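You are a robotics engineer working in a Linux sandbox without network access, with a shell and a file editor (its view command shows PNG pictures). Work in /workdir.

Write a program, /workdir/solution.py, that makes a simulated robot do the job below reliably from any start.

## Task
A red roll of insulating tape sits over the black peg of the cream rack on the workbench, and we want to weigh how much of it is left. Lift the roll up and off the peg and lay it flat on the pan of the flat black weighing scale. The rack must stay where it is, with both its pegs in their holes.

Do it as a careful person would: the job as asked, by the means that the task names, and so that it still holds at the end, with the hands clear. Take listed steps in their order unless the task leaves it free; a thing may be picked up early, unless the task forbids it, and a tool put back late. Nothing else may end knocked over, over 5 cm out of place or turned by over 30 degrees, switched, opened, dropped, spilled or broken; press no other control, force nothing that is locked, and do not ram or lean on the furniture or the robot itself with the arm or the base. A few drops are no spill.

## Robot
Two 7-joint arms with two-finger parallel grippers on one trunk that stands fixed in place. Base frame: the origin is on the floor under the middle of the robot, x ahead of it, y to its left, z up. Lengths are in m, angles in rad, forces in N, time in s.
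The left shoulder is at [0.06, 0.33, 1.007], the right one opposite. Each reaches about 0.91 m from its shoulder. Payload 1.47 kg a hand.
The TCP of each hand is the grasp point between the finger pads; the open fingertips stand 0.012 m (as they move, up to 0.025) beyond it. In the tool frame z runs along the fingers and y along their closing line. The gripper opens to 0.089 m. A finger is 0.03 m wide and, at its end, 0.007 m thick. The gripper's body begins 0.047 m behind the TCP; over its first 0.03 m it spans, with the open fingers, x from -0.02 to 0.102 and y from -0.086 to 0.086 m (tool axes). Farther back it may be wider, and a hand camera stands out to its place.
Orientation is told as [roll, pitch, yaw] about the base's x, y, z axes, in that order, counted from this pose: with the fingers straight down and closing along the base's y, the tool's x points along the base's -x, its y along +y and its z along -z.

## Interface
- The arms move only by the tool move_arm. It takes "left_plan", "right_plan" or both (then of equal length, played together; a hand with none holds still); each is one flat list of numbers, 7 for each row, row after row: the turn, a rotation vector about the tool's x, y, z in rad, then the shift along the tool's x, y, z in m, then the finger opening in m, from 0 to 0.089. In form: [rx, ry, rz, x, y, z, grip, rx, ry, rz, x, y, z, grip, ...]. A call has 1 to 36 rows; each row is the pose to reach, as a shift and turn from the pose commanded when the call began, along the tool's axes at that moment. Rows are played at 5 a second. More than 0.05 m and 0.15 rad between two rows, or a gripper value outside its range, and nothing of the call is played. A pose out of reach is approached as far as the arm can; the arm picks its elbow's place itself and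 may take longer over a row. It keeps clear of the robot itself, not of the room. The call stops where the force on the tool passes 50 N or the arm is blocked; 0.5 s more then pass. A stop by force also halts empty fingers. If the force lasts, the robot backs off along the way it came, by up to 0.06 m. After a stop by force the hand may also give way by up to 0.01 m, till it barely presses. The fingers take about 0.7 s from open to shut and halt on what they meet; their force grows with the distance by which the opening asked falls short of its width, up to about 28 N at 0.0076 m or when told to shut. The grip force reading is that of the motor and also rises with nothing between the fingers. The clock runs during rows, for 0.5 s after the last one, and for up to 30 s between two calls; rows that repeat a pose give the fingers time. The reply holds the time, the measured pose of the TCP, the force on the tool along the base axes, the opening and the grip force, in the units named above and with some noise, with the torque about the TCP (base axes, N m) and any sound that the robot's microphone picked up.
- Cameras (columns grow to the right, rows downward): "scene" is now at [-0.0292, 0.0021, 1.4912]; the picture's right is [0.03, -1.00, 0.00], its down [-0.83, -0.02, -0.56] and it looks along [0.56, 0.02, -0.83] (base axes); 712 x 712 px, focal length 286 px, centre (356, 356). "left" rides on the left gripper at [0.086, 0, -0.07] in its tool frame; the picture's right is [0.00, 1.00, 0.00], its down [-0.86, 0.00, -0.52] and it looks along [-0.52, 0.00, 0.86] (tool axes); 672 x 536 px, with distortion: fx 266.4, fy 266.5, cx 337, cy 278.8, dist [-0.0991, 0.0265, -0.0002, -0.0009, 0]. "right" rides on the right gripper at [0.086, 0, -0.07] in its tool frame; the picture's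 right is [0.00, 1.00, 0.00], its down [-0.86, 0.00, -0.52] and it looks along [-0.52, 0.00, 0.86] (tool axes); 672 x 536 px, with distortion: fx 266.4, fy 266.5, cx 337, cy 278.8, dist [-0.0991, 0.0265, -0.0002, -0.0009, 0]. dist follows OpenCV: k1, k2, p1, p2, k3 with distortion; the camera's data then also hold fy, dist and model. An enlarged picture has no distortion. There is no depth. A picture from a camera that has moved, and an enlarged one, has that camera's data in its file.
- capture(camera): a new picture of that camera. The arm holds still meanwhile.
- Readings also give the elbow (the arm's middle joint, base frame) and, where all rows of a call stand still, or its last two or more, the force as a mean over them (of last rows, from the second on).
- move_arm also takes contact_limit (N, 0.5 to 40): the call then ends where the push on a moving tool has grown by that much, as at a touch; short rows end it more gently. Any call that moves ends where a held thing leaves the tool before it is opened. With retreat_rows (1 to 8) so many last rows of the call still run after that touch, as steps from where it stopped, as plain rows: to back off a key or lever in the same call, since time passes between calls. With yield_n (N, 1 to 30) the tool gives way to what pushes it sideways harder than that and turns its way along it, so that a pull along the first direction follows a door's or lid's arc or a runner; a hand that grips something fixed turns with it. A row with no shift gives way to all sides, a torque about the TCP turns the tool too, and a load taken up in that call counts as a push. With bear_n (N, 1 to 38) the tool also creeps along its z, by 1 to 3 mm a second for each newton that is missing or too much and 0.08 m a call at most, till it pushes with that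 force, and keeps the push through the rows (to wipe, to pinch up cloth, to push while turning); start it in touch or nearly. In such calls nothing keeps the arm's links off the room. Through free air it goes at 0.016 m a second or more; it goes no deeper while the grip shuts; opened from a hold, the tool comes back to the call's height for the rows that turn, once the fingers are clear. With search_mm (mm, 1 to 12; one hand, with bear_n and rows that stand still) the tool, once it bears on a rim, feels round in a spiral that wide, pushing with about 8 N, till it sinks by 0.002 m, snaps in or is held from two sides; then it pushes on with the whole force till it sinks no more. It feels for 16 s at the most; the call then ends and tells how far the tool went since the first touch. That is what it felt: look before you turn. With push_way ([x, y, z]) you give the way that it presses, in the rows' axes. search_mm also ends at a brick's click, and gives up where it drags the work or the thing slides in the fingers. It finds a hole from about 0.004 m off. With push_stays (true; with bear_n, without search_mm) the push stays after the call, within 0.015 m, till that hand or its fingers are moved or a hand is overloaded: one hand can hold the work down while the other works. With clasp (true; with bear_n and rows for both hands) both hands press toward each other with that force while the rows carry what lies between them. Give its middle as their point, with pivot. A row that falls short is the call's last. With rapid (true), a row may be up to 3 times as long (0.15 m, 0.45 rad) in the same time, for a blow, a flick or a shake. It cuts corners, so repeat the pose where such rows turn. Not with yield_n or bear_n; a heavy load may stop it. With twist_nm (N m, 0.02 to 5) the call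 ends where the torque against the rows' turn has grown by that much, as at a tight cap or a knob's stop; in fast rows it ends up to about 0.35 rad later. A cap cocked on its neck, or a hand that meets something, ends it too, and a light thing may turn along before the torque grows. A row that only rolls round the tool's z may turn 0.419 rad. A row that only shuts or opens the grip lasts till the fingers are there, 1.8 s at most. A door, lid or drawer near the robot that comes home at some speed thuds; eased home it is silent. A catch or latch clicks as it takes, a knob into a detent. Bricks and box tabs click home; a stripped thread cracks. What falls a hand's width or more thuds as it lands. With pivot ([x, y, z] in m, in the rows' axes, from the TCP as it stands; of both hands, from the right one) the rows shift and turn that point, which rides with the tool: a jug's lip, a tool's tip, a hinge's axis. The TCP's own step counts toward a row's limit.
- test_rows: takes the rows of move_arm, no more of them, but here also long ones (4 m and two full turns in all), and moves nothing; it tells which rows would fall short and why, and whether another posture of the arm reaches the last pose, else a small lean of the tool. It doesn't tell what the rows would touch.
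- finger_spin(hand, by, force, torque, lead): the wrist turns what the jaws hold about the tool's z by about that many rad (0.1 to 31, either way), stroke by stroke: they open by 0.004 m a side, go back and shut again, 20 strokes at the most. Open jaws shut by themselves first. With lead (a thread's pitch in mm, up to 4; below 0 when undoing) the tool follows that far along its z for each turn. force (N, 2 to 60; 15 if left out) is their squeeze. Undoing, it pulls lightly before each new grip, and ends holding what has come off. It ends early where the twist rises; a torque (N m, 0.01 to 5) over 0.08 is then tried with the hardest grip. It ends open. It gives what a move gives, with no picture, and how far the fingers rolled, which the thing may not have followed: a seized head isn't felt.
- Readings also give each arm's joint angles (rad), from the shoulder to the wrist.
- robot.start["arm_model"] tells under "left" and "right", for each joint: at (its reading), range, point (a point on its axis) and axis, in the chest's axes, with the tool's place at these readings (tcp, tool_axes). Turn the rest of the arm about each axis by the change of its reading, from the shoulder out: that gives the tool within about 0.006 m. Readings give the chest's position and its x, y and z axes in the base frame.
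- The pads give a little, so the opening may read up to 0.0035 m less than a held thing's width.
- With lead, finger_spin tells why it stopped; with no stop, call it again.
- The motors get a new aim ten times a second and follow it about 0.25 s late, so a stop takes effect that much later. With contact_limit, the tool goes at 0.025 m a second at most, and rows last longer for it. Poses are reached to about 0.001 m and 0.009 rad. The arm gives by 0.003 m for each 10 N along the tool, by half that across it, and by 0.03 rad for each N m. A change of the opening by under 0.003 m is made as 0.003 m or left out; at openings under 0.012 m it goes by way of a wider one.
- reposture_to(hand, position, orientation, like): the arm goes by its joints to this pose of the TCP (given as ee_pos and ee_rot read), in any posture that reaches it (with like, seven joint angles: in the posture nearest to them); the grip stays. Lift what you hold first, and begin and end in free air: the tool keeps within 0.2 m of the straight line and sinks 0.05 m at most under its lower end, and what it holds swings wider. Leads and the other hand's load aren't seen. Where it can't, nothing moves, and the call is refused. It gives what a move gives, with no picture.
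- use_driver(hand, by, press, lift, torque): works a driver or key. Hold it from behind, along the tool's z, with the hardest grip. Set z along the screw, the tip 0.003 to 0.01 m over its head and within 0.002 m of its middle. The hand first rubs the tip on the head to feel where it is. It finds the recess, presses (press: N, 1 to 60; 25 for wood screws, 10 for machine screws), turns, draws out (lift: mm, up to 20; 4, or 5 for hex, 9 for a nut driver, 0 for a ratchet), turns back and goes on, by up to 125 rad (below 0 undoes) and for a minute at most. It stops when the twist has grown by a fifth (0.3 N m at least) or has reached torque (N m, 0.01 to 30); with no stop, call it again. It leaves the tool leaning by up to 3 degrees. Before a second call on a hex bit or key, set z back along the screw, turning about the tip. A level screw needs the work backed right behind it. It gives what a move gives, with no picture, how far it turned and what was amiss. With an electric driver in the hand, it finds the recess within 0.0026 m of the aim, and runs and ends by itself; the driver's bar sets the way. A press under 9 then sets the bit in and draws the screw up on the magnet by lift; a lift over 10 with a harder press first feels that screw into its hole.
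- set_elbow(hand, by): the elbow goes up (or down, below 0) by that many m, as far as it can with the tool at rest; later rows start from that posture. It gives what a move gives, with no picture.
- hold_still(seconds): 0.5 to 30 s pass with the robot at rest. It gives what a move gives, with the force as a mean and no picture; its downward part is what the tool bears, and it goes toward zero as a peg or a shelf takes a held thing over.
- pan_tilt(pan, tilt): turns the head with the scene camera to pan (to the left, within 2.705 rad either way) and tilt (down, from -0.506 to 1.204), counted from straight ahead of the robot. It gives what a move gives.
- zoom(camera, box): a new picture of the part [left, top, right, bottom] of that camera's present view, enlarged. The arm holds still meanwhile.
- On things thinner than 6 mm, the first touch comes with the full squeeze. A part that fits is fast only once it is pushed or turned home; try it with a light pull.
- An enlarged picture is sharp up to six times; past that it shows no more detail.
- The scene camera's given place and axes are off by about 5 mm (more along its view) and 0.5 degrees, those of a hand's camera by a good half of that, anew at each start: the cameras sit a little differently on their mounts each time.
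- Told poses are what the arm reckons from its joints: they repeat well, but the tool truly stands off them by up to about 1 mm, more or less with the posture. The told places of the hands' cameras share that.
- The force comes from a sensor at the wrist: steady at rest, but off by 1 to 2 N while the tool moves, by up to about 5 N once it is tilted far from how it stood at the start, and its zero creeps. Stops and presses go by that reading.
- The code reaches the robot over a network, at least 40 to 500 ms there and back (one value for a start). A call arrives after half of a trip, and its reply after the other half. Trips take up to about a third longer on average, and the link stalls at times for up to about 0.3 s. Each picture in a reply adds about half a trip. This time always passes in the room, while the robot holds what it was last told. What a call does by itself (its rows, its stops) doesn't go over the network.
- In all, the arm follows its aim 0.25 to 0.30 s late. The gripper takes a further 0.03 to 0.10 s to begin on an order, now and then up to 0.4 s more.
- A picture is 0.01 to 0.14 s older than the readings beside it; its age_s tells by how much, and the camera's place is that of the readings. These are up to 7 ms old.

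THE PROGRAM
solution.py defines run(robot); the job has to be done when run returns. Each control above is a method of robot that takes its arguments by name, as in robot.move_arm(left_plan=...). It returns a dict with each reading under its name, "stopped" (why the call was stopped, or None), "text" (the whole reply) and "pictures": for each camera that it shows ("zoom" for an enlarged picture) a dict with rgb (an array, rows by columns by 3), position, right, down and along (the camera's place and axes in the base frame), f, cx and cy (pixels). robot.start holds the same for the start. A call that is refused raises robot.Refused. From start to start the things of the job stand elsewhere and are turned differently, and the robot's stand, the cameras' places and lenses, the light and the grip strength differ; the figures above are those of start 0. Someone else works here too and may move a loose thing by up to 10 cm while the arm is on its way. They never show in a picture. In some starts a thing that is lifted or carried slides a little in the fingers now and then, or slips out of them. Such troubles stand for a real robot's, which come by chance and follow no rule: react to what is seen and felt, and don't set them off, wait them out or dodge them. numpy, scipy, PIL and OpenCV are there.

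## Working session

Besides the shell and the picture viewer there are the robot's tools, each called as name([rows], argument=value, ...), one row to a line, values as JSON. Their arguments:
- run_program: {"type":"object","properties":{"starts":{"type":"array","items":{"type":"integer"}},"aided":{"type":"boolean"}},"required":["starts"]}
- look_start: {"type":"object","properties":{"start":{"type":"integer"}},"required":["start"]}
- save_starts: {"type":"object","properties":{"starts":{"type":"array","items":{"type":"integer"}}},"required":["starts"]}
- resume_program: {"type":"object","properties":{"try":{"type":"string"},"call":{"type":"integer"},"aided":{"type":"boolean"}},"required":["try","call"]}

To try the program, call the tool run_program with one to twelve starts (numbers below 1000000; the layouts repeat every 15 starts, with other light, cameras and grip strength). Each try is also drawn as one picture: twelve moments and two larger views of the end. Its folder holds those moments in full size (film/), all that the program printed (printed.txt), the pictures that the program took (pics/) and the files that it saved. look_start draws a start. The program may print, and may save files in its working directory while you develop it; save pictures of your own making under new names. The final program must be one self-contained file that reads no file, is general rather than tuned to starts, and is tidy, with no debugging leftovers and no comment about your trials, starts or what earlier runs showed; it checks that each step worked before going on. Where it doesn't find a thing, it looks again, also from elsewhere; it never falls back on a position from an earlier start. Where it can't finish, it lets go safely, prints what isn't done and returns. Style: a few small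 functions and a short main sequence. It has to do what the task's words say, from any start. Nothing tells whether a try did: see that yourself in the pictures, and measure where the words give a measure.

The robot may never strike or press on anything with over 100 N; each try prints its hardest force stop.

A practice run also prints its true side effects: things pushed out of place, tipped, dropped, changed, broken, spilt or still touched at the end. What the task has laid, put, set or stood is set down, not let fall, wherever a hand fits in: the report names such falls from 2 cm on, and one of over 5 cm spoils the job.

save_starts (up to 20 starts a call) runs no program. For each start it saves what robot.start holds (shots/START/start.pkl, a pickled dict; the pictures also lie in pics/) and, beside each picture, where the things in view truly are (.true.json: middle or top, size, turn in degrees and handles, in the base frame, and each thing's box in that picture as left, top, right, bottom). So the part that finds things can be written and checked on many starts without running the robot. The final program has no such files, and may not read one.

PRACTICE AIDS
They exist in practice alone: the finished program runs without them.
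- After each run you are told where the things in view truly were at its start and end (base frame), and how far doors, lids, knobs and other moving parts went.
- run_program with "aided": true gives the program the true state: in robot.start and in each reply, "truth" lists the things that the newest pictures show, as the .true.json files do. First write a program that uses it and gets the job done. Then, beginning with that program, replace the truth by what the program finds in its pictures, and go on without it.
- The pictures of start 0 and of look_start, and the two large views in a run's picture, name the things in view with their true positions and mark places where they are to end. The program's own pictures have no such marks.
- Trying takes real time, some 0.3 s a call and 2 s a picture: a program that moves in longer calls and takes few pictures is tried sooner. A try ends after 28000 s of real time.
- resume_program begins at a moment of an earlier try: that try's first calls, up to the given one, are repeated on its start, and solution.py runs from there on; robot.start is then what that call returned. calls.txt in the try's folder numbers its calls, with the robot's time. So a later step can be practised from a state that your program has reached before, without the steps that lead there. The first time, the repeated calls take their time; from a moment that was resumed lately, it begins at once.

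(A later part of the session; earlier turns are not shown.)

View /workdir/runs/005_start7/film.png

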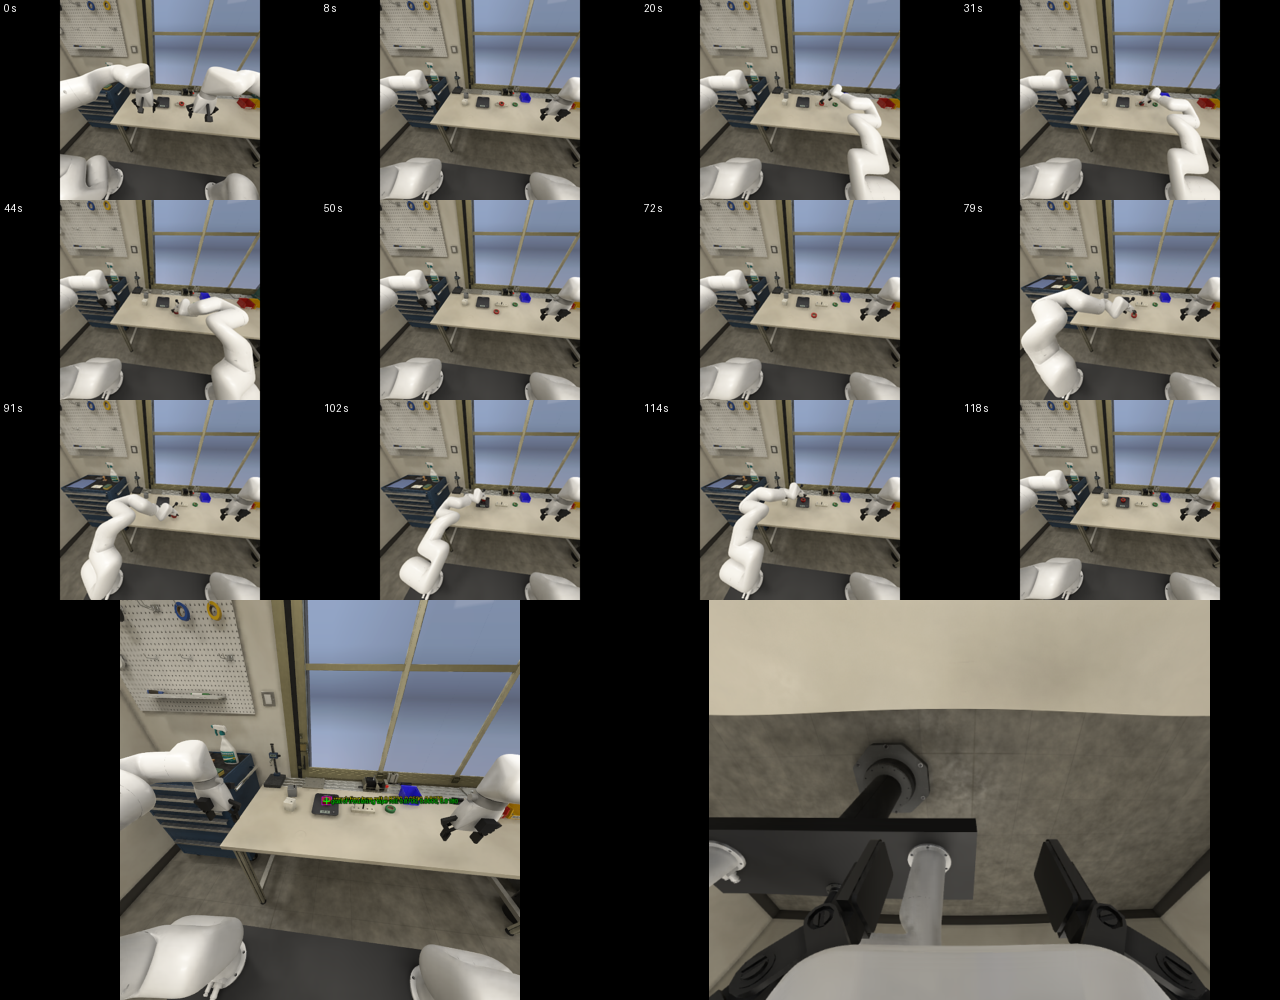

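run_program(starts=[15,16,18,19,20,21,23,24,27,28,29,25], aided=true)

```text
start 15: the program ran to its end; ended at 43 s after 27 calls; force stops 0; side effects: none; picture: runs/006_start15/film.png
truly, at the start (base frame, m): insulating tape roll middle [0.583, -0.08, 0.831], turned -90.0 degrees; bench scale pan top [0.631, 0.16, 0.818], turned -90.0 degrees; bench scale tare button middle [0.527, 0.105, 0.819], slid to -0.0 (shut 0.0, open 0.002); bench scale middle [0.613, 0.16, 0.809], turned -90.0 degrees; dowel pin middle [0.583, -0.08, 0.831], turned -90.0 degrees; pin rack middle [0.583, -0.08, 0.811], turned -90.0 degrees; dowel pin middle [0.583, -0.024, 0.831], turned -90.0 degrees; insulating tape roll middle [0.613, -0.26, 0.809], turned -90.0 degrees
truly, at the end (base frame, m): insulating tape roll middle [0.637, 0.162, 0.827], turned -68.0 degrees; bench scale pan top [0.631, 0.16, 0.818], turned -90.0 degrees; insulating tape roll middle [0.613, -0.26, 0.809], turned -90.0 degrees; bench scale tare button middle [0.527, 0.105, 0.819], slid to -0.0 (shut 0.0, open 0.002); bench scale middle [0.613, 0.16, 0.809], turned -90.0 degrees
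truly, parts that move: bench scale tare button slides from 0 (shut) to 2 (open) mm: -0 at the start, -0 to -0 on the way, -0 at the end
Done: the red roll lies flat on the pan of the scale.

start 16: the program ran to its end; ended at 45 s after 27 calls; force stops 0; side effects: none; picture: runs/006_start16/film.png
truly, at the start (base frame, m): insulating tape roll middle [0.69, -0.264, 0.831], turned -90.0 degrees; bench scale pan top [0.738, -0.024, 0.818], turned -90.0 degrees; bench scale tare button middle [0.634, -0.079, 0.819], slid to -0.0 (shut 0.0, open 0.002); dowel pin middle [0.69, -0.264, 0.831], turned -90.0 degrees; dowel pin middle [0.69, -0.208, 0.831], turned -90.0 degrees
truly, at the end (base frame, m): insulating tape roll middle [0.743, -0.022, 0.827], turned -110.0 degrees; bench scale pan top [0.738, -0.024, 0.818], turned -90.0 degrees; dowel pin middle [0.69, -0.264, 0.831], turned -90.0 degrees; insulating tape roll middle [0.72, -0.444, 0.809], turned -90.0 degrees; pin rack middle [0.69, -0.264, 0.811], turned -90.0 degrees; dowel pin middle [0.69, -0.208, 0.831], turned -90.0 degrees
truly, parts that move: bench scale tare button slides from 0 (shut) to 2 (open) mm: -0 at the start, -0 to -0 on the way, -0 at the end; vise release button slides from 0 (shut) to 6 (open) mm: -0 at the start, -0 to -0 on the way, -0 at the end; vise jaw slides from 0 (shut) to 97 (open) mm: 61.6 at the start, 61.6 to 61.6 on the way, 61.6 at the end
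Done: the red roll lies flat on the pan of the scale.

start 18: the program ran to its end; ended at 76 s after 44 calls; force stops 0; side effects: none; picture: runs/006_start18/film.png
truly, at the start (base frame, m): insulating tape roll middle [0.74, -0.24, 0.831], turned -90.0 degrees; bench scale pan top [0.788, 0.0, 0.818], turned -90.0 degrees; bench scale tare button middle [0.684, -0.055, 0.819], slid to -0.0 (shut 0.0, open 0.002); bench scale middle [0.77, 0.0, 0.809], turned -90.0 degrees
truly, at the end (base frame, m): insulating tape roll middle [0.789, -0.008, 0.827], turned -134.0 degrees; bench scale pan top [0.788, 0.0, 0.818], turned -90.0 degrees
truly, parts that move: bench scale tare button slides from 0 (shut) to 2 (open) mm: -0 at the start, -0 to -0 on the way, -0 at the end; vise release button slides from 0 (shut) to 6 (open) mm: -0 at the start, -0 to -0 on the way, -0 at the end; vise jaw slides from 0 (shut) to 97 (open) mm: 61.6 at the start, 61.6 to 61.6 on the way, 61.6 at the end
SLIP 29.2 [0.739, -0.245, 0.895]
Done: the red roll lies flat on the pan of the scale.

start 19: the program ran to its end; ended at 39 s after 27 calls; force stops 0; side effects: none; picture: runs/006_start19/film.png
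truly, at the start (base frame, m): insulating tape roll middle [0.69, -0.252, 0.831], turned -90.0 degrees; bench scale pan top [0.738, -0.012, 0.818], turned -90.0 degrees; bench scale tare button middle [0.634, -0.067, 0.819], slid to -0.0 (shut 0.0, open 0.002); dowel pin middle [0.69, -0.252, 0.831], turned -90.0 degrees; bench scale middle [0.72, -0.012, 0.809], turned -90.0 degrees; pin rack middle [0.69, -0.252, 0.811], turned -90.0 degrees; dowel pin middle [0.69, -0.196, 0.831], turned -90.0 degrees; insulating tape roll middle [0.72, -0.432, 0.809], turned -90.0 degrees
truly, at the end (base frame, m): insulating tape roll middle [0.742, -0.017, 0.827], turned -116.0 degrees; bench scale pan top [0.738, -0.012, 0.818], turned -90.0 degrees; dowel pin middle [0.69, -0.252, 0.831], turned -90.0 degrees; insulating tape roll middle [0.72, -0.432, 0.809], turned -90.0 degrees; pin rack middle [0.69, -0.252, 0.811], turned -90.0 degrees; dowel pin middle [0.69, -0.196, 0.831], turned -90.0 degrees
truly, parts that move: bench scale tare button slides from 0 (shut) to 2 (open) mm: -0 at the start, -0 to -0 on the way, -0 at the end; vise release button slides from 0 (shut) to 6 (open) mm: -0 at the start, -0 to -0 on the way, -0 at the end; vise jaw slides from 0 (shut) to 97 (open) mm: 61.6 at the start, 61.6 to 61.6 on the way, 61.6 at the end
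Done: the red roll lies flat on the pan of the scale.

start 20: the program ran to its end; ended at 39 s after 27 calls; force stops 0; side effects: none; picture: runs/006_start20/film.png
truly, at the start (base frame, m): insulating tape roll middle [0.477, -0.08, 0.831], turned -90.0 degrees; bench scale pan top [0.525, 0.16, 0.818], turned -90.0 degrees; bench scale tare button middle [0.421, 0.105, 0.819], slid to -0.0 (shut 0.0, open 0.002); bench scale middle [0.507, 0.16, 0.809], turned -90.0 degrees; dowel pin middle [0.477, -0.08, 0.831], turned -90.0 degrees; dowel pin middle [0.477, -0.024, 0.831], turned -90.0 degrees; pin rack middle [0.477, -0.08, 0.811], turned -90.0 degrees; insulating tape roll middle [0.507, -0.26, 0.809], turned -90.0 degrees; test block middle [0.745, 0.39, 0.834], turned -102.0 degrees
truly, at the end (base frame, m): insulating tape roll middle [0.532, 0.161, 0.827], turned -65.0 degrees; bench scale pan top [0.525, 0.16, 0.818], turned -90.0 degrees; insulating tape roll middle [0.507, -0.26, 0.809], turned -90.0 degrees; bench scale middle [0.507, 0.16, 0.809], turned -90.0 degrees; bench scale tare button middle [0.421, 0.105, 0.819], slid to -0.0 (shut 0.0, open 0.002); test block middle [0.745, 0.39, 0.834], turned -102.0 degrees; dowel pin middle [0.477, -0.08, 0.831], turned -90.0 degrees; pin rack middle [0.477, -0.08, 0.811], turned -90.0 degrees
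truly, parts that move: bench scale tare button slides from 0 (shut) to 2 (open) mm: -0 at the start, -0 to -0 on the way, -0 at the end
Done: the red roll lies flat on the pan of the scale.

start 21: the program ran to its end; ended at 46 s after 27 calls; force stops 0; side effects: none; picture: runs/006_start21/film.png
truly, at the start (base frame, m): insulating tape roll middle [0.69, -0.185, 0.831], turned -90.0 degrees; bench scale pan top [0.738, 0.055, 0.818], turned -90.0 degrees; dowel pin middle [0.69, -0.185, 0.831], turned -90.0 degrees; dowel pin middle [0.69, -0.129, 0.831], turned -90.0 degrees; pin rack middle [0.69, -0.185, 0.811], turned -90.0 degrees; bench scale tare button middle [0.634, 0.0, 0.819], slid to -0.0 (shut 0.0, open 0.002); insulating tape roll middle [0.72, -0.365, 0.809], turned -90.0 degrees
truly, at the end (base frame, m): insulating tape roll middle [0.742, 0.052, 0.827], turned -116.0 degrees; bench scale pan top [0.738, 0.055, 0.818], turned -90.0 degrees; insulating tape roll middle [0.72, -0.365, 0.809], turned -90.0 degrees; dowel pin middle [0.69, -0.185, 0.831], turned -90.0 degrees
truly, parts that move: bench scale tare button slides from 0 (shut) to 2 (open) mm: -0 at the start, -0 to -0 on the way, -0 at the end; vise release button slides from 0 (shut) to 6 (open) mm: -0 at the start, -0 to -0 on the way, -0 at the end; vise jaw slides from 0 (shut) to 97 (open) mm: 61.6 at the start, 61.6 to 61.6 on the way, 61.6 at the end
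Done: the red roll lies flat on the pan of the scale.

start 23: the program ran to its end; ended at 50 s after 27 calls; force stops 0; side effects: none; picture: runs/006_start23/film.png
truly, at the start (base frame, m): insulating tape roll middle [0.64, -0.25, 0.831], turned -90.0 degrees; bench scale pan top [0.688, -0.01, 0.818], turned -90.0 degrees; dowel pin middle [0.64, -0.25, 0.831], turned -90.0 degrees; dowel pin middle [0.64, -0.194, 0.831], turned -90.0 degrees; pin rack middle [0.64, -0.25, 0.811], turned -90.0 degrees; bench scale tare button middle [0.584, -0.065, 0.819], slid to -0.0 (shut 0.0, open 0.002); insulating tape roll middle [0.67, -0.43, 0.809], turned -90.0 degrees; bench scale middle [0.67, -0.01, 0.809], turned -90.0 degrees
truly, at the end (base frame, m): insulating tape roll middle [0.691, -0.007, 0.827], turned -114.0 degrees; bench scale pan top [0.688, -0.01, 0.818], turned -90.0 degrees; insulating tape roll middle [0.67, -0.43, 0.809], turned -90.0 degrees; dowel pin middle [0.64, -0.25, 0.831], turned -90.0 degrees; pin rack middle [0.64, -0.25, 0.811], turned -90.0 degrees; dowel pin middle [0.64, -0.194, 0.831], turned -90.0 degrees; test block middle [0.745, 0.34, 0.834], turned -102.0 degrees
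truly, parts that move: bench scale tare button slides from 0 (shut) to 2 (open) mm: -0 at the start, -0 to -0 on the way, -0 at the end; vise release button slides from 0 (shut) to 6 (open) mm: -0 at the start, -0 to -0 on the way, -0 at the end; vise jaw slides from 0 (shut) to 97 (open) mm: 61.6 at the start, 61.6 to 61.6 on the way, 61.6 at the end
Done: the red roll lies flat on the pan of the scale.

start 24: the program ran to its end; ended at 53 s after 27 calls; force stops 0; side effects: none; picture: runs/006_start24/film.png
truly, at the start (base frame, m): insulating tape roll middle [0.69, -0.079, 0.831], turned -90.0 degrees; bench scale pan top [0.738, 0.161, 0.818], turned -90.0 degrees; bench scale tare button middle [0.634, 0.106, 0.819], slid to -0.0 (shut 0.0, open 0.002); bench scale middle [0.72, 0.161, 0.809], turned -90.0 degrees; dowel pin middle [0.69, -0.023, 0.831], turned -90.0 degrees; dowel pin middle [0.69, -0.079, 0.831], turned -90.0 degrees; pin rack middle [0.69, -0.079, 0.811], turned -90.0 degrees
truly, at the end (base frame, m): insulating tape roll middle [0.747, 0.168, 0.827], turned -54.0 degrees; bench scale pan top [0.738, 0.161, 0.818], turned -90.0 degrees; insulating tape roll middle [0.72, -0.259, 0.809], turned -90.0 degrees
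truly, parts that move: bench scale tare button slides from 0 (shut) to 2 (open) mm: -0 at the start, -0 to -0 on the way, -0 at the end
Done: the red roll lies flat on the pan of the scale.

start 27: the program ran to its end; ended at 48 s after 30 calls; force stops 0; side effects: none; picture: runs/006_start27/film.png
truly, at the start (base frame, m): insulating tape roll middle [0.725, -0.08, 0.831], turned -90.0 degrees; bench scale pan top [0.773, 0.16, 0.818], turned -90.0 degrees; bench scale tare button middle [0.669, 0.105, 0.819], slid to -0.0 (shut 0.0, open 0.002); bench scale middle [0.755, 0.16, 0.809], turned -90.0 degrees; dowel pin middle [0.725, -0.024, 0.831], turned -90.0 degrees
truly, at the end (base frame, m): insulating tape roll middle [0.778, 0.164, 0.827], turned -46.0 degrees; bench scale pan top [0.773, 0.16, 0.818], turned -90.0 degrees
truly, parts that move: bench scale tare button slides from 0 (shut) to 2 (open) mm: -0 at the start, -0 to -0 on the way, -0 at the end; vise release button slides from 0 (shut) to 6 (open) mm: -0 at the start, -0 to -0 on the way, -0 at the end; vise jaw slides from 0 (shut) to 97 (open) mm: 61.6 at the start, 61.6 to 61.6 on the way, 61.6 at the end
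Done: the red roll lies flat on the pan of the scale.

start 28: the program ran to its end; ended at 41 s after 27 calls; force stops 0; side effects: none; picture: runs/006_start28/film.png
truly, at the start (base frame, m): insulating tape roll middle [0.518, -0.08, 0.831], turned -90.0 degrees; bench scale pan top [0.566, 0.16, 0.818], turned -90.0 degrees; dowel pin middle [0.518, -0.08, 0.831], turned -90.0 degrees; dowel pin middle [0.518, -0.024, 0.831], turned -90.0 degrees; pin rack middle [0.518, -0.08, 0.811], turned -90.0 degrees; bench scale tare button middle [0.462, 0.105, 0.819], slid to -0.0 (shut 0.0, open 0.002); insulating tape roll middle [0.548, -0.26, 0.809], turned -90.0 degrees; bench scale middle [0.548, 0.16, 0.809], turned -90.0 degrees
truly, at the end (base frame, m): insulating tape roll middle [0.571, 0.161, 0.827], turned -68.0 degrees; bench scale pan top [0.566, 0.16, 0.818], turned -90.0 degrees; insulating tape roll middle [0.548, -0.26, 0.809], turned -90.0 degrees; bench scale middle [0.548, 0.16, 0.809], turned -90.0 degrees; bench scale tare button middle [0.462, 0.105, 0.819], slid to -0.0 (shut 0.0, open 0.002); dowel pin middle [0.518, -0.08, 0.831], turned -90.0 degrees
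truly, parts that move: bench scale tare button slides from 0 (shut) to 2 (open) mm: -0 at the start, -0 to -0 on the way, -0 at the end
Done: the red roll lies flat on the pan of the scale.

start 29: the program ran to its end; ended at 84 s after 45 calls; force stops 0; side effects: none; picture: runs/006_start29/film.png
truly, at the start (base frame, m): insulating tape roll middle [0.813, -0.13, 0.831], turned -90.0 degrees; bench scale pan top [0.861, 0.11, 0.818], turned -90.0 degrees; bench scale tare button middle [0.757, 0.055, 0.819], slid to -0.0 (shut 0.0, open 0.002)
truly, at the end (base frame, m): insulating tape roll middle [0.863, 0.112, 0.827], turned -90.0 degrees; bench scale pan top [0.861, 0.11, 0.818], turned -90.0 degrees
truly, parts that move: bench scale tare button slides from 0 (shut) to 2 (open) mm: -0 at the start, -0 to -0 on the way, -0 at the end; vise release button slides from 0 (shut) to 6 (open) mm: -0 at the start, -0 to -0 on the way, -0 at the end; vise jaw slides from 0 (shut) to 97 (open) mm: 61.6 at the start, 61.6 to 61.6 on the way, 61.6 at the end; vise handle turns from 0 (shut) to 360 (open) degrees: 0 at the start, 0 to 0 on the way, 0 at the end; sash lever turns from 0 (shut) to 80 (open) degrees: -0 at the start, -0 to -0 on the way, -0 at the end
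SLIP 34.7 [0.697, -0.081, 0.896]
Done: the red roll lies flat on the pan of the scale.

start 25: the program ran to its end; ended at 46 s after 27 calls; force stops 0; side effects: none; picture: runs/006_start25/film.png
truly, at the start (base frame, m): insulating tape roll middle [0.562, -0.13, 0.831], turned -90.0 degrees; bench scale pan top [0.61, 0.11, 0.818], turned -90.0 degrees; bench scale tare button middle [0.506, 0.055, 0.819], slid to -0.0 (shut 0.0, open 0.002); bench scale middle [0.592, 0.11, 0.809], turned -90.0 degrees; dowel pin middle [0.562, -0.13, 0.831], turned -90.0 degrees; dowel pin middle [0.562, -0.074, 0.831], turned -90.0 degrees; pin rack middle [0.562, -0.13, 0.811], turned -90.0 degrees; insulating tape roll middle [0.592, -0.31, 0.809], turned -90.0 degrees
truly, at the end (base frame, m): insulating tape roll middle [0.614, 0.111, 0.827], turned -69.0 degrees; bench scale pan top [0.61, 0.11, 0.818], turned -90.0 degrees; insulating tape roll middle [0.592, -0.31, 0.809], turned -90.0 degrees; dowel pin middle [0.562, -0.13, 0.831], turned -90.0 degrees; pin rack middle [0.562, -0.13, 0.811], turned -90.0 degrees
truly, parts that move: bench scale tare button slides from 0 (shut) to 2 (open) mm: -0 at the start, -0 to -0 on the way, -0 at the end
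Done: the red roll lies flat on the pan of the scale.
```

```bash
cd /workdir && cat runs/006_start29/log.txt | cut -c1-230 | sed -n 1,60p; echo ------; cat runs/006_start18/log.txt | cut -c1-230 | sed -n 10,50p; echo -----; cat runs/006_start27/log.txt | cut -c1-230 | sed -n 1,50p
```

```text
3.7 left parked [0.4, 0.42, 1.08] [-0.04, -0.44, -0.17, 2.13, -0.07, 1.44, -0.19]
7.3 right parked [0.4, -0.42, 1.08] [-0.06, -0.44, -0.16, 2.13, -0.07, 1.44, -0.19]
    capture scene [('roll', [0.813, -0.13, 0.831], 0), (' pan', [0.861, 0.11, 0.818], None)]
    fit_roll ([0.8104, -0.1472, 0.8461], [-0.01, 0.01, 1.0])
    match ('rack_template', [0.8072, -0.1472], [4.75, 0.39, 0.98])
    match ('scale_template', [0.84, 0.092], [0.0, 0.78, 1.0])
    look ('scene', True, 'bench', 0.8146, ([0.8104, -0.1472, 0.8461], [0.0, 0.0, 1.0]), 'rack', ([0.8072, -0.1472], 272.0), 'pan', ([0.858, 0.092, 0.8326], 0.0))
    choose_grasp ('right', [48.0, 25.0], 'merit', 0.37, 'spot', None)
3.7 left parked [0.4, 0.42, 1.08] [-0.04, -0.44, -0.17, 2.13, -0.07, 1.44, -0.19]
13.4 right [0.74, -0.166, 0.989] err [-1.1, 0.6, 0.6] True  [0.8, -0.1, 0.3] 0.0888 [0.1, 0.5, 0.1, 1.4, 0.3, 0.9, -0.8] [('roll', [0.813, -0.13, 0.831], 0)] 
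15.0 right [0.808, -0.15, 0.939] err [-0.4, -0.2, -1.2] True  [0.6, 0.0, 0.0] 0.0888 [0.1, 0.9, 0.0, 0.9, 0.3, 1.0, -0.8] [('roll', [0.813, -0.13, 0.831], 0)] 
    capture right [('roll', [0.813, -0.13, 0.831], 0), (' pan', [0.861, 0.11, 0.818], None), ('roll', [0.843, -0.31, 0.809], 0)]
    fit_roll ([0.8131, -0.1302, 0.8344], [-0.02, -0.01, 1.0])
    match ('rack_template', [0.8131, -0.1302], [4.68, 0.43, 1.0])
    match ('scale_template', [0.844, 0.1], [0.0, 0.76, 0.67])
    look ('right', True, 'bench', 0.8029, ([0.8131, -0.1302, 0.8344], [0.0, 0.0, 1.0]), 'rack', ([0.8131, -0.1302], 268.0), 'pan', ([0.862, 0.1, 0.8209], 0.0))
    choose_grasp ('right', [48.0, 25.0], 'merit', 0.41, 'spot', None)
18.2 right [0.811, -0.133, 0.89] err [0.3, 0.6, 0.8] True  [0.4, -0.6, -0.2] 0.0449 [0.2, 1.0, 0.1, 0.9, 0.3, 0.9, -0.8] [('roll', [0.813, -0.13, 0.831], 0)] 
21.8 right [0.811, -0.133, 0.858] err [0.5, 0.1, 11.1] False TOUCH [0.5, 0.1, 0.7] 0.0449 [0.2, 1.0, 0.1, 1.0, 0.3, 0.8, -0.8] [('roll', [0.813, -0.13, 0.831], 0)] 
23.3 right [0.811, -0.133, 0.858] err [0.5, 0.1, 11.0] False TOUCH [0.2, 0.1, 1.3] 0.0449 [0.2, 1.0, 0.1, 1.0, 0.3, 0.9, -0.8] [('roll', [0.813, -0.13, 0.831], 0)] 
25.2 right [0.811, -0.133, 0.873] err [-0.1, -0.1, -1.0] True  [0.6, 0.3, 0.5] 0.0449 [0.2, 1.0, 0.1, 1.0, 0.3, 0.9, -0.8] [('roll', [0.813, -0.13, 0.831], 0)] 
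    feel_roll (True, [0.8131, -0.1302, 0.8314], 0.7999)
26.7 right [0.811, -0.133, 0.872] err [-0.1, 0.1, -0.1] True  [0.7, 0.2, 0.6] 0.0888 [0.2, 1.0, 0.1, 1.0, 0.3, 0.9, -0.8] [('roll', [0.813, -0.13, 0.831], 0)] 
28.8 right [0.811, -0.133, 0.849] err [0.1, -0.1, -0.4] True  [0.8, 0.1, 0.4] 0.0888 [0.2, 1.0, 0.1, 1.0, 0.3, 0.8, -0.8] [('roll', [0.813, -0.13, 0.831], 0)] 
30.3 right [0.811, -0.133, 0.849] err [0.1, 0.3, 1.2] True  [1.1, 0.4, 1.9] 0.0657 [0.2, 1.0, 0.1, 1.0, 0.3, 0.8, -0.8] [('roll', [0.813, -0.13, 0.832], 0)] 
    take True
    handover_spot [ 0.7        -0.08        0.79987666]
32.2 right [0.811, -0.132, 0.896] err [-0.5, 0.2, -1.1] True  [0.5, 0.1, -0.7] 0.0657 [0.2, 1.0, 0.1, 0.9, 0.3, 0.9, -0.8] [('roll', [0.813, -0.13, 0.876], 0)] 
34.7 right [0.697, -0.081, 0.895] err [0.4, -0.1, 0.4] False SLIP [0.5, 0.3, 0.2] 0.0452 [0.5, 0.5, -0.2, 1.7, 0.2, 0.5, -0.1] [('roll', [0.701, -0.082, 0.81], 1)] 
    carry False
    deliver False
36.3 right [0.697, -0.081, 0.956] err [0.2, -0.2, 0.8] True  [0.8, 0.4, 0.4] 0.0452 [0.5, 0.5, -0.2, 1.6, 0.1, 0.6, -0.1] [('roll', [0.701, -0.082, 0.809], 0)] 
37.8 right [0.632, -0.107, 1.006] err [-0.5, 0.4, -1.0] True  [0.8, 0.1, 0.2] 0.0888 [0.6, 0.2, -0.2, 1.9, 0.1, 0.6, -0.0] [('roll', [0.701, -0.082, 0.809], 0)] 
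    move_roll False
3.7 left parked [0.4, 0.42, 1.08] [-0.04, -0.44, -0.17, 2.13, -0.07, 1.44, -0.19]
39.8 right parked [0.4, -0.42, 1.08] [-0.06, -0.44, -0.16, 2.13, -0.06, 1.44, -0.2]
    capture scene [('roll', [0.701, -0.082, 0.809], 0), (' pan', [0.861, 0.11, 0.818], None)]
    fit_roll ([0.698, -0.0982, 0.8241], [-0.01, 0.01, 1.0])
    match ('scale_template', [0.86, 0.096], [0.0, 0.77, 1.0])
    look ('scene', True, 'bench', 0.7999, ([0.7136, -0.1003, 0.8094], [0.0, 0.0, 1.0]), 'rack', ([0.8131, -0.1302], 268.0), 'pan', ([0.878, 0.096, 0.8179], 0.0))
    choose_grasp ('left', [-33.0, 40.0], 'merit', 2.3, 'spot', array([0.878     , 0.096     , 0.81787666]))
39.8 right parked [0.4, -0.42, 1.08] [-0.06, -0.44, -0.16, 2.13, -0.06, 1.44, -0.2]
46.5 left [0.65, -0.059, 0.956] err [-0.0, 1.0, 0.6] True  [-0.3, -0.2, 0.5] 0.0888 [0.4, 0.4, 0.1, 1.8, -0.2, 0.2, 0.1] [('roll', [0.701, -0.082, 0.809], 0)] 
48.0 left [0.709, -0.097, 0.906] err [0.3, -0.1, 1.6] True  [0.1, 0.3, 0.8] 0.0888 [0.5, 0.8, 0.1, 1.4, -0.2, 0.2, 0.1] [('roll', [0.701, -0.082, 0.809], 0)] 
    capture left [('roll', [0.701, -0.082, 0.809], 0), (' pan', [0.861, 0.11, 0.818], None), ('roll', [0.843, -0.31, 0.809], 0)]
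    fit_roll ([0.7011, -0.0819, 0.8098], [-0.01, 0.0, 1.0])
    match ('scale_template', [0.84, 0.096], [0.0, 0.85, 0.35])
    look ('left', True, 'bench', 0.7999, ([0.701, -0.0819, 0.8094], [0.0, 0.0, 1.0]), 'rack', ([0.8131, -0.1302], 268.0), 'pan', ([0.858, 0.096, 0.8179], 0.0))
    choose_grasp ('left', [-33.0, 40.0], 'merit', 2.3, 'spot', array([0.858     , 0.096     , 0.81787666]))
51.8 left [0.696, -0.079, 0.865] err [-0.3, -1.1, -1.9] True  [-0.2, 0.0, 0.4] 0.0452 [0.5, 0.8, 0.1, 1.6, -0.2, 0.1, 0.2] [('roll', [0.701, -0.082, 0.809], 0)] 
54.9 left [0.696, -0.079, 0.833] err [0.1, -0.3, 14.2] False TOUCH [0.0, -0.3, 1.4] 0.0452 [0.5, 0.8, 0.1, 1.6, -0.2, 0.1, 0.2] [('roll', [0.701, -0.082, 0.809], 0)] 
56.5 left [0.696, -0.079, 0.833] err [-0.5, -0.3, 14.0] False TOUCH [-0.1, 0.0, 1.4] 0.0452 [0.5, 0.8, 0.1, 1.6, -0.2, 0.1, 0.2] [('roll', [0.701, -0.082, 0.809], 0)] 
57.5 left [0.696, -0.079, 0.851] err [-0.2, -1.1, 0.3] True  [-0.3, -0.1, 0.5] 0.0452 [0.5, 0.8, 0.1, 1.6, -0.2, 0.1, 0.2] [('roll', [0.701, -0.082, 0.809], 0)] 
    feel_roll (True, [0.701, -0.0819, 0.8094], 0.7999)
59.4 left [0.695, -0.08, 0.851] err [0.1, 0.1, -0.3] True  [-0.2, 0.0, 0.4] 0.0888 [0.5, 0.8, 0.1, 1.6, -0.2, 0.1, 0.2] [('roll', [0.701, -0.082, 0.809], 0)] 
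61.6 left [0.696, -0.079, 0.828] err [-0.2, 0.6, 0.2] True  [-0.2, -0.1, 0.5] 0.0888 [0.5, 0.8, 0.1, 1.6, -0.2, 0.0, 0.2] [('roll', [0.701, -0.082, 0.809], 0)] 
63.1 left [0.696, -0.078, 0.828] err [-0.1, 0.0, 0.2] True  [-0.2, -0.4, 0.9] 0.066 [0.5, 0.8, 0.1, 1.6, -0.2, 0.0, 0.2] [('roll', [0.702, -0.081, 0.81], 0)] 
    take True
65.4 left [0.696, -0.078, 0.896] err [0.9, -0.1, -0.8] True  [-0.3, -0.1, -0.1] 0.066 [0.5, 0.7, 0.1, 1.6, -0.2, 0.2, 0.1] [('roll', [0.702, -0.081, 0.877], 0)] 
68.8 left [0.852, 0.098, 0.896] err [0.3, 0.3, 0.5] True  [-0.1, 0.1, 0.0] 0.066 [0.2, 1.0, 0.1, 1.1, -0.1, 0.4, 0.1] [('roll', [0.859, 0.097, 0.878], 0)] 
------
12.3 right [0.669, -0.247, 0.982] err [-0.5, 1.7, -0.4] True  [-0.2, 0.5, -1.3] 0.0888 [0.1, 0.3, -0.1, 1.7, 0.6, 0.9, -1.4] [('roll', [0.74, -0.24, 0.831], 0)] 
13.8 right [0.738, -0.238, 0.932] err [-0.7, -0.1, -0.8] True  [-0.1, 0.2, -1.3] 0.0888 [0.1, 0.6, -0.1, 1.5, 0.6, 0.9, -1.4] [('roll', [0.74, -0.24, 0.831], 0)] 
    capture right [('roll', [0.74, -0.24, 0.831], 0), (' pan', [0.788, 0.0, 0.818], None), ('roll', [0.77, -0.42, 0.809], 0)]
    fit_roll ([0.7412, -0.2421, 0.8278], [-0.01, 0.01, 1.0])
    match ('rack_template', [0.7412, -0.2421], [4.68, 0.44, 1.0])
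    match ('scale_template', [0.772, -0.012], [0.0, 0.79, 0.8])
    look ('right', True, 'bench', 0.7963, ([0.7412, -0.2421, 0.8278], [0.0, 0.0, 1.0]), 'rack', ([0.7412, -0.2421], 268.0), 'pan', ([0.79, -0.012, 0.8143], 0.0))
    choose_grasp ('right', [60.0, 30.0], 'merit', 2.34, 'spot', array([ 0.79     , -0.012    ,  0.8143218]))
16.8 right [0.739, -0.246, 0.883] err [0.7, 0.7, 1.3] True  [-0.2, 0.2, -0.7] 0.0452 [0.1, 0.6, -0.1, 1.5, 0.7, 0.8, -1.4] [('roll', [0.74, -0.24, 0.831], 0)] 
19.7 right [0.739, -0.246, 0.851] err [0.4, -0.4, 17.5] False TOUCH [-0.6, 0.6, -0.3] 0.0452 [0.1, 0.7, -0.1, 1.5, 0.7, 0.8, -1.5] [('roll', [0.74, -0.24, 0.831], 0)] 
21.1 right [0.739, -0.246, 0.851] err [0.5, -0.6, 17.5] False TOUCH [-0.6, 0.5, -0.3] 0.0452 [0.1, 0.7, -0.1, 1.5, 0.7, 0.8, -1.5] [('roll', [0.74, -0.24, 0.831], 0)] 
22.2 right [0.74, -0.246, 0.873] err [0.0, -0.1, 0.5] True  [-0.4, 0.3, -1.2] 0.0452 [0.1, 0.7, -0.1, 1.5, 0.7, 0.8, -1.5] [('roll', [0.74, -0.24, 0.831], 0)] 
    feel_roll (True, [0.7412, -0.2421, 0.8313], 0.7998)
23.6 right [0.74, -0.246, 0.873] err [0.0, 0.0, -0.3] True  [-0.4, 0.5, -1.1] 0.0888 [0.1, 0.7, -0.1, 1.5, 0.7, 0.8, -1.5] [('roll', [0.74, -0.24, 0.831], 0)] 
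25.8 right [0.739, -0.246, 0.85] err [-0.0, 0.7, -1.0] True  [-0.5, 0.2, -1.1] 0.0888 [0.0, 0.7, -0.0, 1.5, 0.7, 0.8, -1.5] [('roll', [0.74, -0.24, 0.831], 0)] 
27.1 right [0.739, -0.245, 0.849] err [0.2, -0.3, 0.3] True  [-0.6, 0.7, -0.9] 0.0657 [0.0, 0.7, -0.0, 1.5, 0.7, 0.8, -1.5] [('roll', [0.742, -0.241, 0.832], 0)] 
    take True
29.2 right [0.739, -0.245, 0.895] err [-0.6, 0.4, 0.3] False SLIP [-0.4, 0.4, -0.9] 0.0452 [0.1, 0.6, -0.1, 1.5, 0.7, 0.8, -1.4] [('roll', [0.743, -0.242, 0.831], 0)] 
    carry False
    deliver False
30.8 right [0.739, -0.245, 0.955] err [0.0, -0.7, -0.1] True  [-0.3, 0.5, -1.2] 0.0452 [0.1, 0.6, -0.1, 1.4, 0.6, 1.0, -1.3] [('roll', [0.743, -0.242, 0.831], 0)] 
32.4 right [0.669, -0.254, 1.005] err [-0.1, 0.1, 0.6] True  [-0.3, 0.6, -0.7] 0.0888 [0.1, 0.3, -0.1, 1.7, 0.6, 1.0, -1.3] [('roll', [0.743, -0.242, 0.831], 0)] 
    move_roll False
3.7 left parked [0.4, 0.42, 1.08] [-0.07, -0.44, -0.15, 2.13, -0.06, 1.44, -0.2]
34.8 right parked [0.4, -0.421, 1.08] [-0.04, -0.44, -0.17, 2.13, -0.08, 1.44, -0.18]
    capture scene [('roll', [0.743, -0.242, 0.831], 0), (' pan', [0.788, 0.0, 0.818], None)]
    fit_roll ([0.7437, -0.2355, 0.8389], [-0.0, -0.01, 1.0])
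    match ('scale_template', [0.78, 0.008], [0.0, 0.77, 1.0])
    look ('scene', True, 'bench', 0.7998, ([0.7525, -0.2381, 0.8313], [0.0, 0.0, 1.0]), 'rack', ([0.7412, -0.2421], 268.0), 'pan', ([0.798, 0.008, 0.8178], 0.0))
    choose_grasp ('right', [59.0, 30.0], 'merit', 2.34, 'spot', array([0.798     , 0.008     , 0.81777501]))
3.7 left parked [0.4, 0.42, 1.08] [-0.07, -0.44, -0.15, 2.13, -0.06, 1.44, -0.2]
39.6 right [0.681, -0.251, 0.975] err [-1.1, 2.7, -0.3] True  [-0.5, 0.5, -0.9] 0.0888 [0.1, 0.3, -0.1, 1.7, 0.6, 0.9, -1.4] [('roll', [0.743, -0.242, 0.831], 0)] 
41.8 right [0.75, -0.242, 0.925] err [-0.4, -0.2, 0.5] True  [-0.5, 0.6, -1.0] 0.0888 [0.1, 0.6, -0.1, 1.4, 0.6, 0.9, -1.4] [('roll', [0.743, -0.242, 0.831], 0)] 
    capture right [('roll', [0.743, -0.242, 0.831], 0), (' pan', [0.788, 0.0, 0.818], None), ('roll', [0.77, -0.42, 0.809], 0)]
    fit_roll ([0.7444, -0.2434, 0.8276], [-0.0, 0.02, 1.0])
    match ('scale_template', [0.772, -0.016], [-0.05, 0.75, 0.8])
    look ('right', True, 'bench', 0.7998, ([0.7449, -0.2428, 0.8313], [0.0, 0.0, 1.0]), 'rack', ([0.7412, -0.2421], 268.0), 'pan', ([0.79, -0.0169, 0.8178], -3.0))
    choose_grasp ('right', [59.0, 30.0], 'merit', 2.34, 'spot', array([ 0.78997533, -0.01694205,  0.81777501]))
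45.1 right [0.743, -0.246, 0.887] err [0.7, -0.3, -1.5] True  [-0.4, 0.5, -0.9] 0.0452 [0.1, 0.6, -0.1, 1.5, 0.7, 0.8, -1.4] [('roll', [0.743, -0.242, 0.831], 0)] 
48.3 right [0.743, -0.246, 0.855] err [0.1, 0.1, 13.5] False TOUCH [-0.6, 0.7, -0.2] 0.0452 [0.1, 0.7, -0.1, 1.5, 0.7, 0.8, -1.5] [('roll', [0.743, -0.242, 0.831], 0)] 
49.8 right [0.743, -0.246, 0.855] err [0.2, 0.0, 13.5] False TOUCH [-0.6, 0.8, -0.2] 0.0452 [0.1, 0.7, -0.1, 1.5, 0.7, 0.8, -1.5] [('roll', [0.743, -0.242, 0.831], 0)] 
-----
3.6 left parked [0.4, 0.42, 1.08] [-0.07, -0.44, -0.15, 2.13, -0.06, 1.44, -0.2]
7.0 right parked [0.4, -0.421, 1.08] [-0.07, -0.43, -0.15, 2.13, -0.06, 1.44, -0.19]
    capture scene [('roll', [0.725, -0.08, 0.831], 0), (' pan', [0.773, 0.16, 0.818], None)]
    fit_roll ([0.7228, -0.084, 0.8238], [0.0, -0.0, 1.0])
    match ('rack_template', [0.7196, -0.084], [4.75, 0.4, 0.99])
    match ('scale_template', [0.752, 0.156], [0.0, 0.81, 1.0])
    look ('scene', True, 'bench', 0.7923, ([0.7228, -0.084, 0.8238], [0.0, 0.0, 1.0]), 'rack', ([0.7196, -0.084], 272.0), 'pan', ([0.77, 0.156, 0.8103], 0.0))
    choose_grasp ('left', [-49.0, 25.0], 'merit', 2.52, 'spot', array([0.77      , 0.156     , 0.81029391]))
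7.0 right parked [0.4, -0.421, 1.08] [-0.07, -0.43, -0.15, 2.13, -0.06, 1.44, -0.19]
12.1 left [0.661, -0.044, 0.967] err [-1.6, -0.8, -1.0] True  [0.4, 0.2, -0.2] 0.0889 [0.4, 0.6, 0.2, 1.5, 0.0, 0.7, -0.4] [('roll', [0.725, -0.08, 0.831], 0)] 
14.2 left [0.721, -0.082, 0.917] err [0.9, 0.3, 1.7] True  [0.0, 0.1, -0.2] 0.0889 [0.4, 0.9, 0.2, 1.0, -0.0, 0.8, -0.3] [('roll', [0.725, -0.08, 0.831], 0)] 
    capture left [('roll', [0.725, -0.08, 0.831], 0), (' pan', [0.773, 0.16, 0.818], None), ('roll', [0.755, -0.26, 0.809], 0)]
    fit_roll ([0.7269, -0.0789, 0.8369], [-0.01, -0.03, 1.0])
    match ('rack_template', [0.7285, -0.0789], [4.68, 0.44, 0.99])
    match ('scale_template', [0.756, 0.144], [0.0, 0.91, 0.22])
    look ('left', True, 'bench', 0.8054, ([0.7269, -0.0789, 0.8369], [0.0, 0.0, 1.0]), 'rack', ([0.7285, -0.0789], 268.0), 'pan', ([0.77, 0.156, 0.8234], 0.0))
    choose_grasp ('left', [-57.0, 25.0], 'merit', 2.5, 'spot', array([0.77      , 0.156     , 0.82338617]))
7.0 right parked [0.4, -0.421, 1.08] [-0.07, -0.43, -0.15, 2.13, -0.06, 1.44, -0.19]
16.4 left [0.725, -0.076, 0.93] err [-0.5, -0.4, 0.3] True  [0.0, -0.1, -0.1] 0.0889 [0.4, 0.9, 0.3, 0.9, 0.0, 0.9, -0.5] [('roll', [0.725, -0.08, 0.831], 0)] 
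    capture left [('roll', [0.725, -0.08, 0.831], 0), (' pan', [0.773, 0.16, 0.818], None), ('roll', [0.755, -0.26, 0.809], 0)]
    fit_roll ([0.7273, -0.0794, 0.8374], [-0.01, -0.03, 1.0])
    match ('rack_template', [0.7289, -0.0794], [4.68, 0.45, 0.99])
    match ('scale_template', [0.76, 0.148], [-0.05, 0.8, 0.15])
    look ('left', True, 'bench', 0.8059, ([0.7273, -0.0794, 0.8374], [0.0, 0.0, 1.0]), 'rack', ([0.7289, -0.0794], 268.0), 'pan', ([0.77, 0.156, 0.8239], 0.0))
    choose_grasp ('left', [-57.0, 25.0], 'merit', 2.5, 'spot', array([0.77      , 0.156     , 0.82388341]))
19.2 left [0.726, -0.077, 0.893] err [-0.3, 0.0, -1.7] True  [-0.1, 0.0, 0.0] 0.0454 [0.4, 1.0, 0.3, 1.0, 0.0, 0.8, -0.5] [('roll', [0.725, -0.08, 0.831], 0)] 
23.0 left [0.726, -0.077, 0.861] err [-0.1, 0.2, 7.0] False TOUCH [-0.1, 0.2, 0.8] 0.0454 [0.4, 1.0, 0.3, 1.0, 0.0, 0.8, -0.5] [('roll', [0.725, -0.08, 0.831], 0)] 
24.3 left [0.726, -0.077, 0.861] err [-0.0, 0.3, 7.0] False TOUCH [-0.1, 0.3, 0.8] 0.0454 [0.4, 1.0, 0.3, 1.0, 0.0, 0.8, -0.5] [('roll', [0.725, -0.08, 0.831], 0)] 
25.2 left [0.726, -0.076, 0.872] err [-0.3, -0.2, 0.1] True  [0.3, 0.0, -0.3] 0.0454 [0.4, 1.0, 0.3, 1.0, 0.0, 0.8, -0.5] [('roll', [0.725, -0.08, 0.831], 0)] 
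    feel_roll (True, [0.7273, -0.0794, 0.8304], 0.7989)
26.5 left [0.725, -0.076, 0.872] err [0.2, 0.0, 0.0] True  [0.1, 0.0, 0.0] 0.0889 [0.4, 1.0, 0.3, 1.0, -0.0, 0.8, -0.5] [('roll', [0.725, -0.08, 0.831], 0)] 
28.4 left [0.726, -0.077, 0.848] err [-0.2, -0.2, -0.6] True  [0.1, -0.1, 0.1] 0.0889 [0.4, 1.0, 0.3, 1.0, 0.0, 0.7, -0.5] [('roll', [0.725, -0.08, 0.831], 0)] 
30.1 left [0.725, -0.077, 0.848] err [-0.1, 0.0, 0.4] True  [0.3, -0.1, 0.0] 0.0659 [0.4, 1.0, 0.3, 1.0, 0.0, 0.7, -0.5] [('roll', [0.727, -0.079, 0.832], 0)] 
    take True
31.8 left [0.725, -0.077, 0.894] err [0.4, 0.4, 0.4] True  [0.1, 0.2, -0.8] 0.0659 [0.4, 1.0, 0.3, 1.0, 0.0, 0.8, -0.5] [('roll', [0.727, -0.079, 0.878], 0)] 
34.9 left [0.767, 0.157, 0.894] err [-0.6, -0.5, -0.4] True  [0.3, 0.0, -0.4] 0.0659 [0.3, 0.7, -0.0, 1.5, 0.0, 0.6, -0.0] [('roll', [0.769, 0.155, 0.878], 0)] 
    carry True
    capture left [('roll', [0.769, 0.156, 0.878], 0), (' pan', [0.773, 0.16, 0.818], None), ('roll', [0.755, -0.26, 0.809], 0)]
    match ('scale_template', [0.76, 0.164], [0.0, 0.91, 0.4])
36.5 left [0.775, 0.165, 0.86] err [0.4, 0.3, -0.1] True  [0.1, 0.2, -0.5] 0.0659 [0.2, 0.7, -0.0, 1.4, 0.0, 0.5, -0.0] [('roll', [0.777, 0.164, 0.844], 0)] 
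39.4 left [0.775, 0.165, 0.818] err [0.3, -0.2, 25.5] False TOUCH [0.4, 0.1, 0.5] 0.0659 [0.2, 0.8, -0.0, 1.4, 0.0, 0.5, -0.0] [('roll', [0.778, 0.164, 0.828], 0)] 
40.7 left [0.775, 0.165, 0.818] err [0.6, -0.5, 25.5] False TOUCH [0.3, 0.0, 0.6] 0.0659 [0.2, 0.8, -0.0, 1.4, 0.0, 0.5, -0.0] [('roll', [0.778, 0.164, 0.828], 0)] 
42.0 left [0.776, 0.164, 0.844] err [-0.2, 1.3, 0.2] True  [0.2, 0.1, -0.4] 0.0889 [0.2, 0.8, -0.0, 1.4, 0.0, 0.5, -0.0] [('roll', [0.778, 0.164, 0.827], 0)] 
    set_down True
    deliver True
43.3 left [0.776, 0.166, 0.904] err [-0.9, -1.0, -0.3] True  [0.0, 0.2, -0.2] 0.0889 [0.2, 0.7, -0.0, 1.4, 0.0, 0.6, -0.0] [('roll', [0.778, 0.164, 0.827], 0)] 
44.7 left [0.706, 0.181, 0.954] err [-0.5, 0.1, 0.4] True  [0.4, 0.3, 0.4] 0.0889 [0.3, 0.4, -0.0, 1.7, 0.0, 0.6, -0.0] [('roll', [0.778, 0.164, 0.827], 0)] 
    move_roll True
47.4 left parked [0.4, 0.419, 1.079] [-0.05, -0.44, -0.16, 2.13, -0.07, 1.44, -0.19]
7.0 right parked [0.4, -0.421, 1.08] [-0.07, -0.43, -0.15, 2.13, -0.06, 1.44, -0.19]
```

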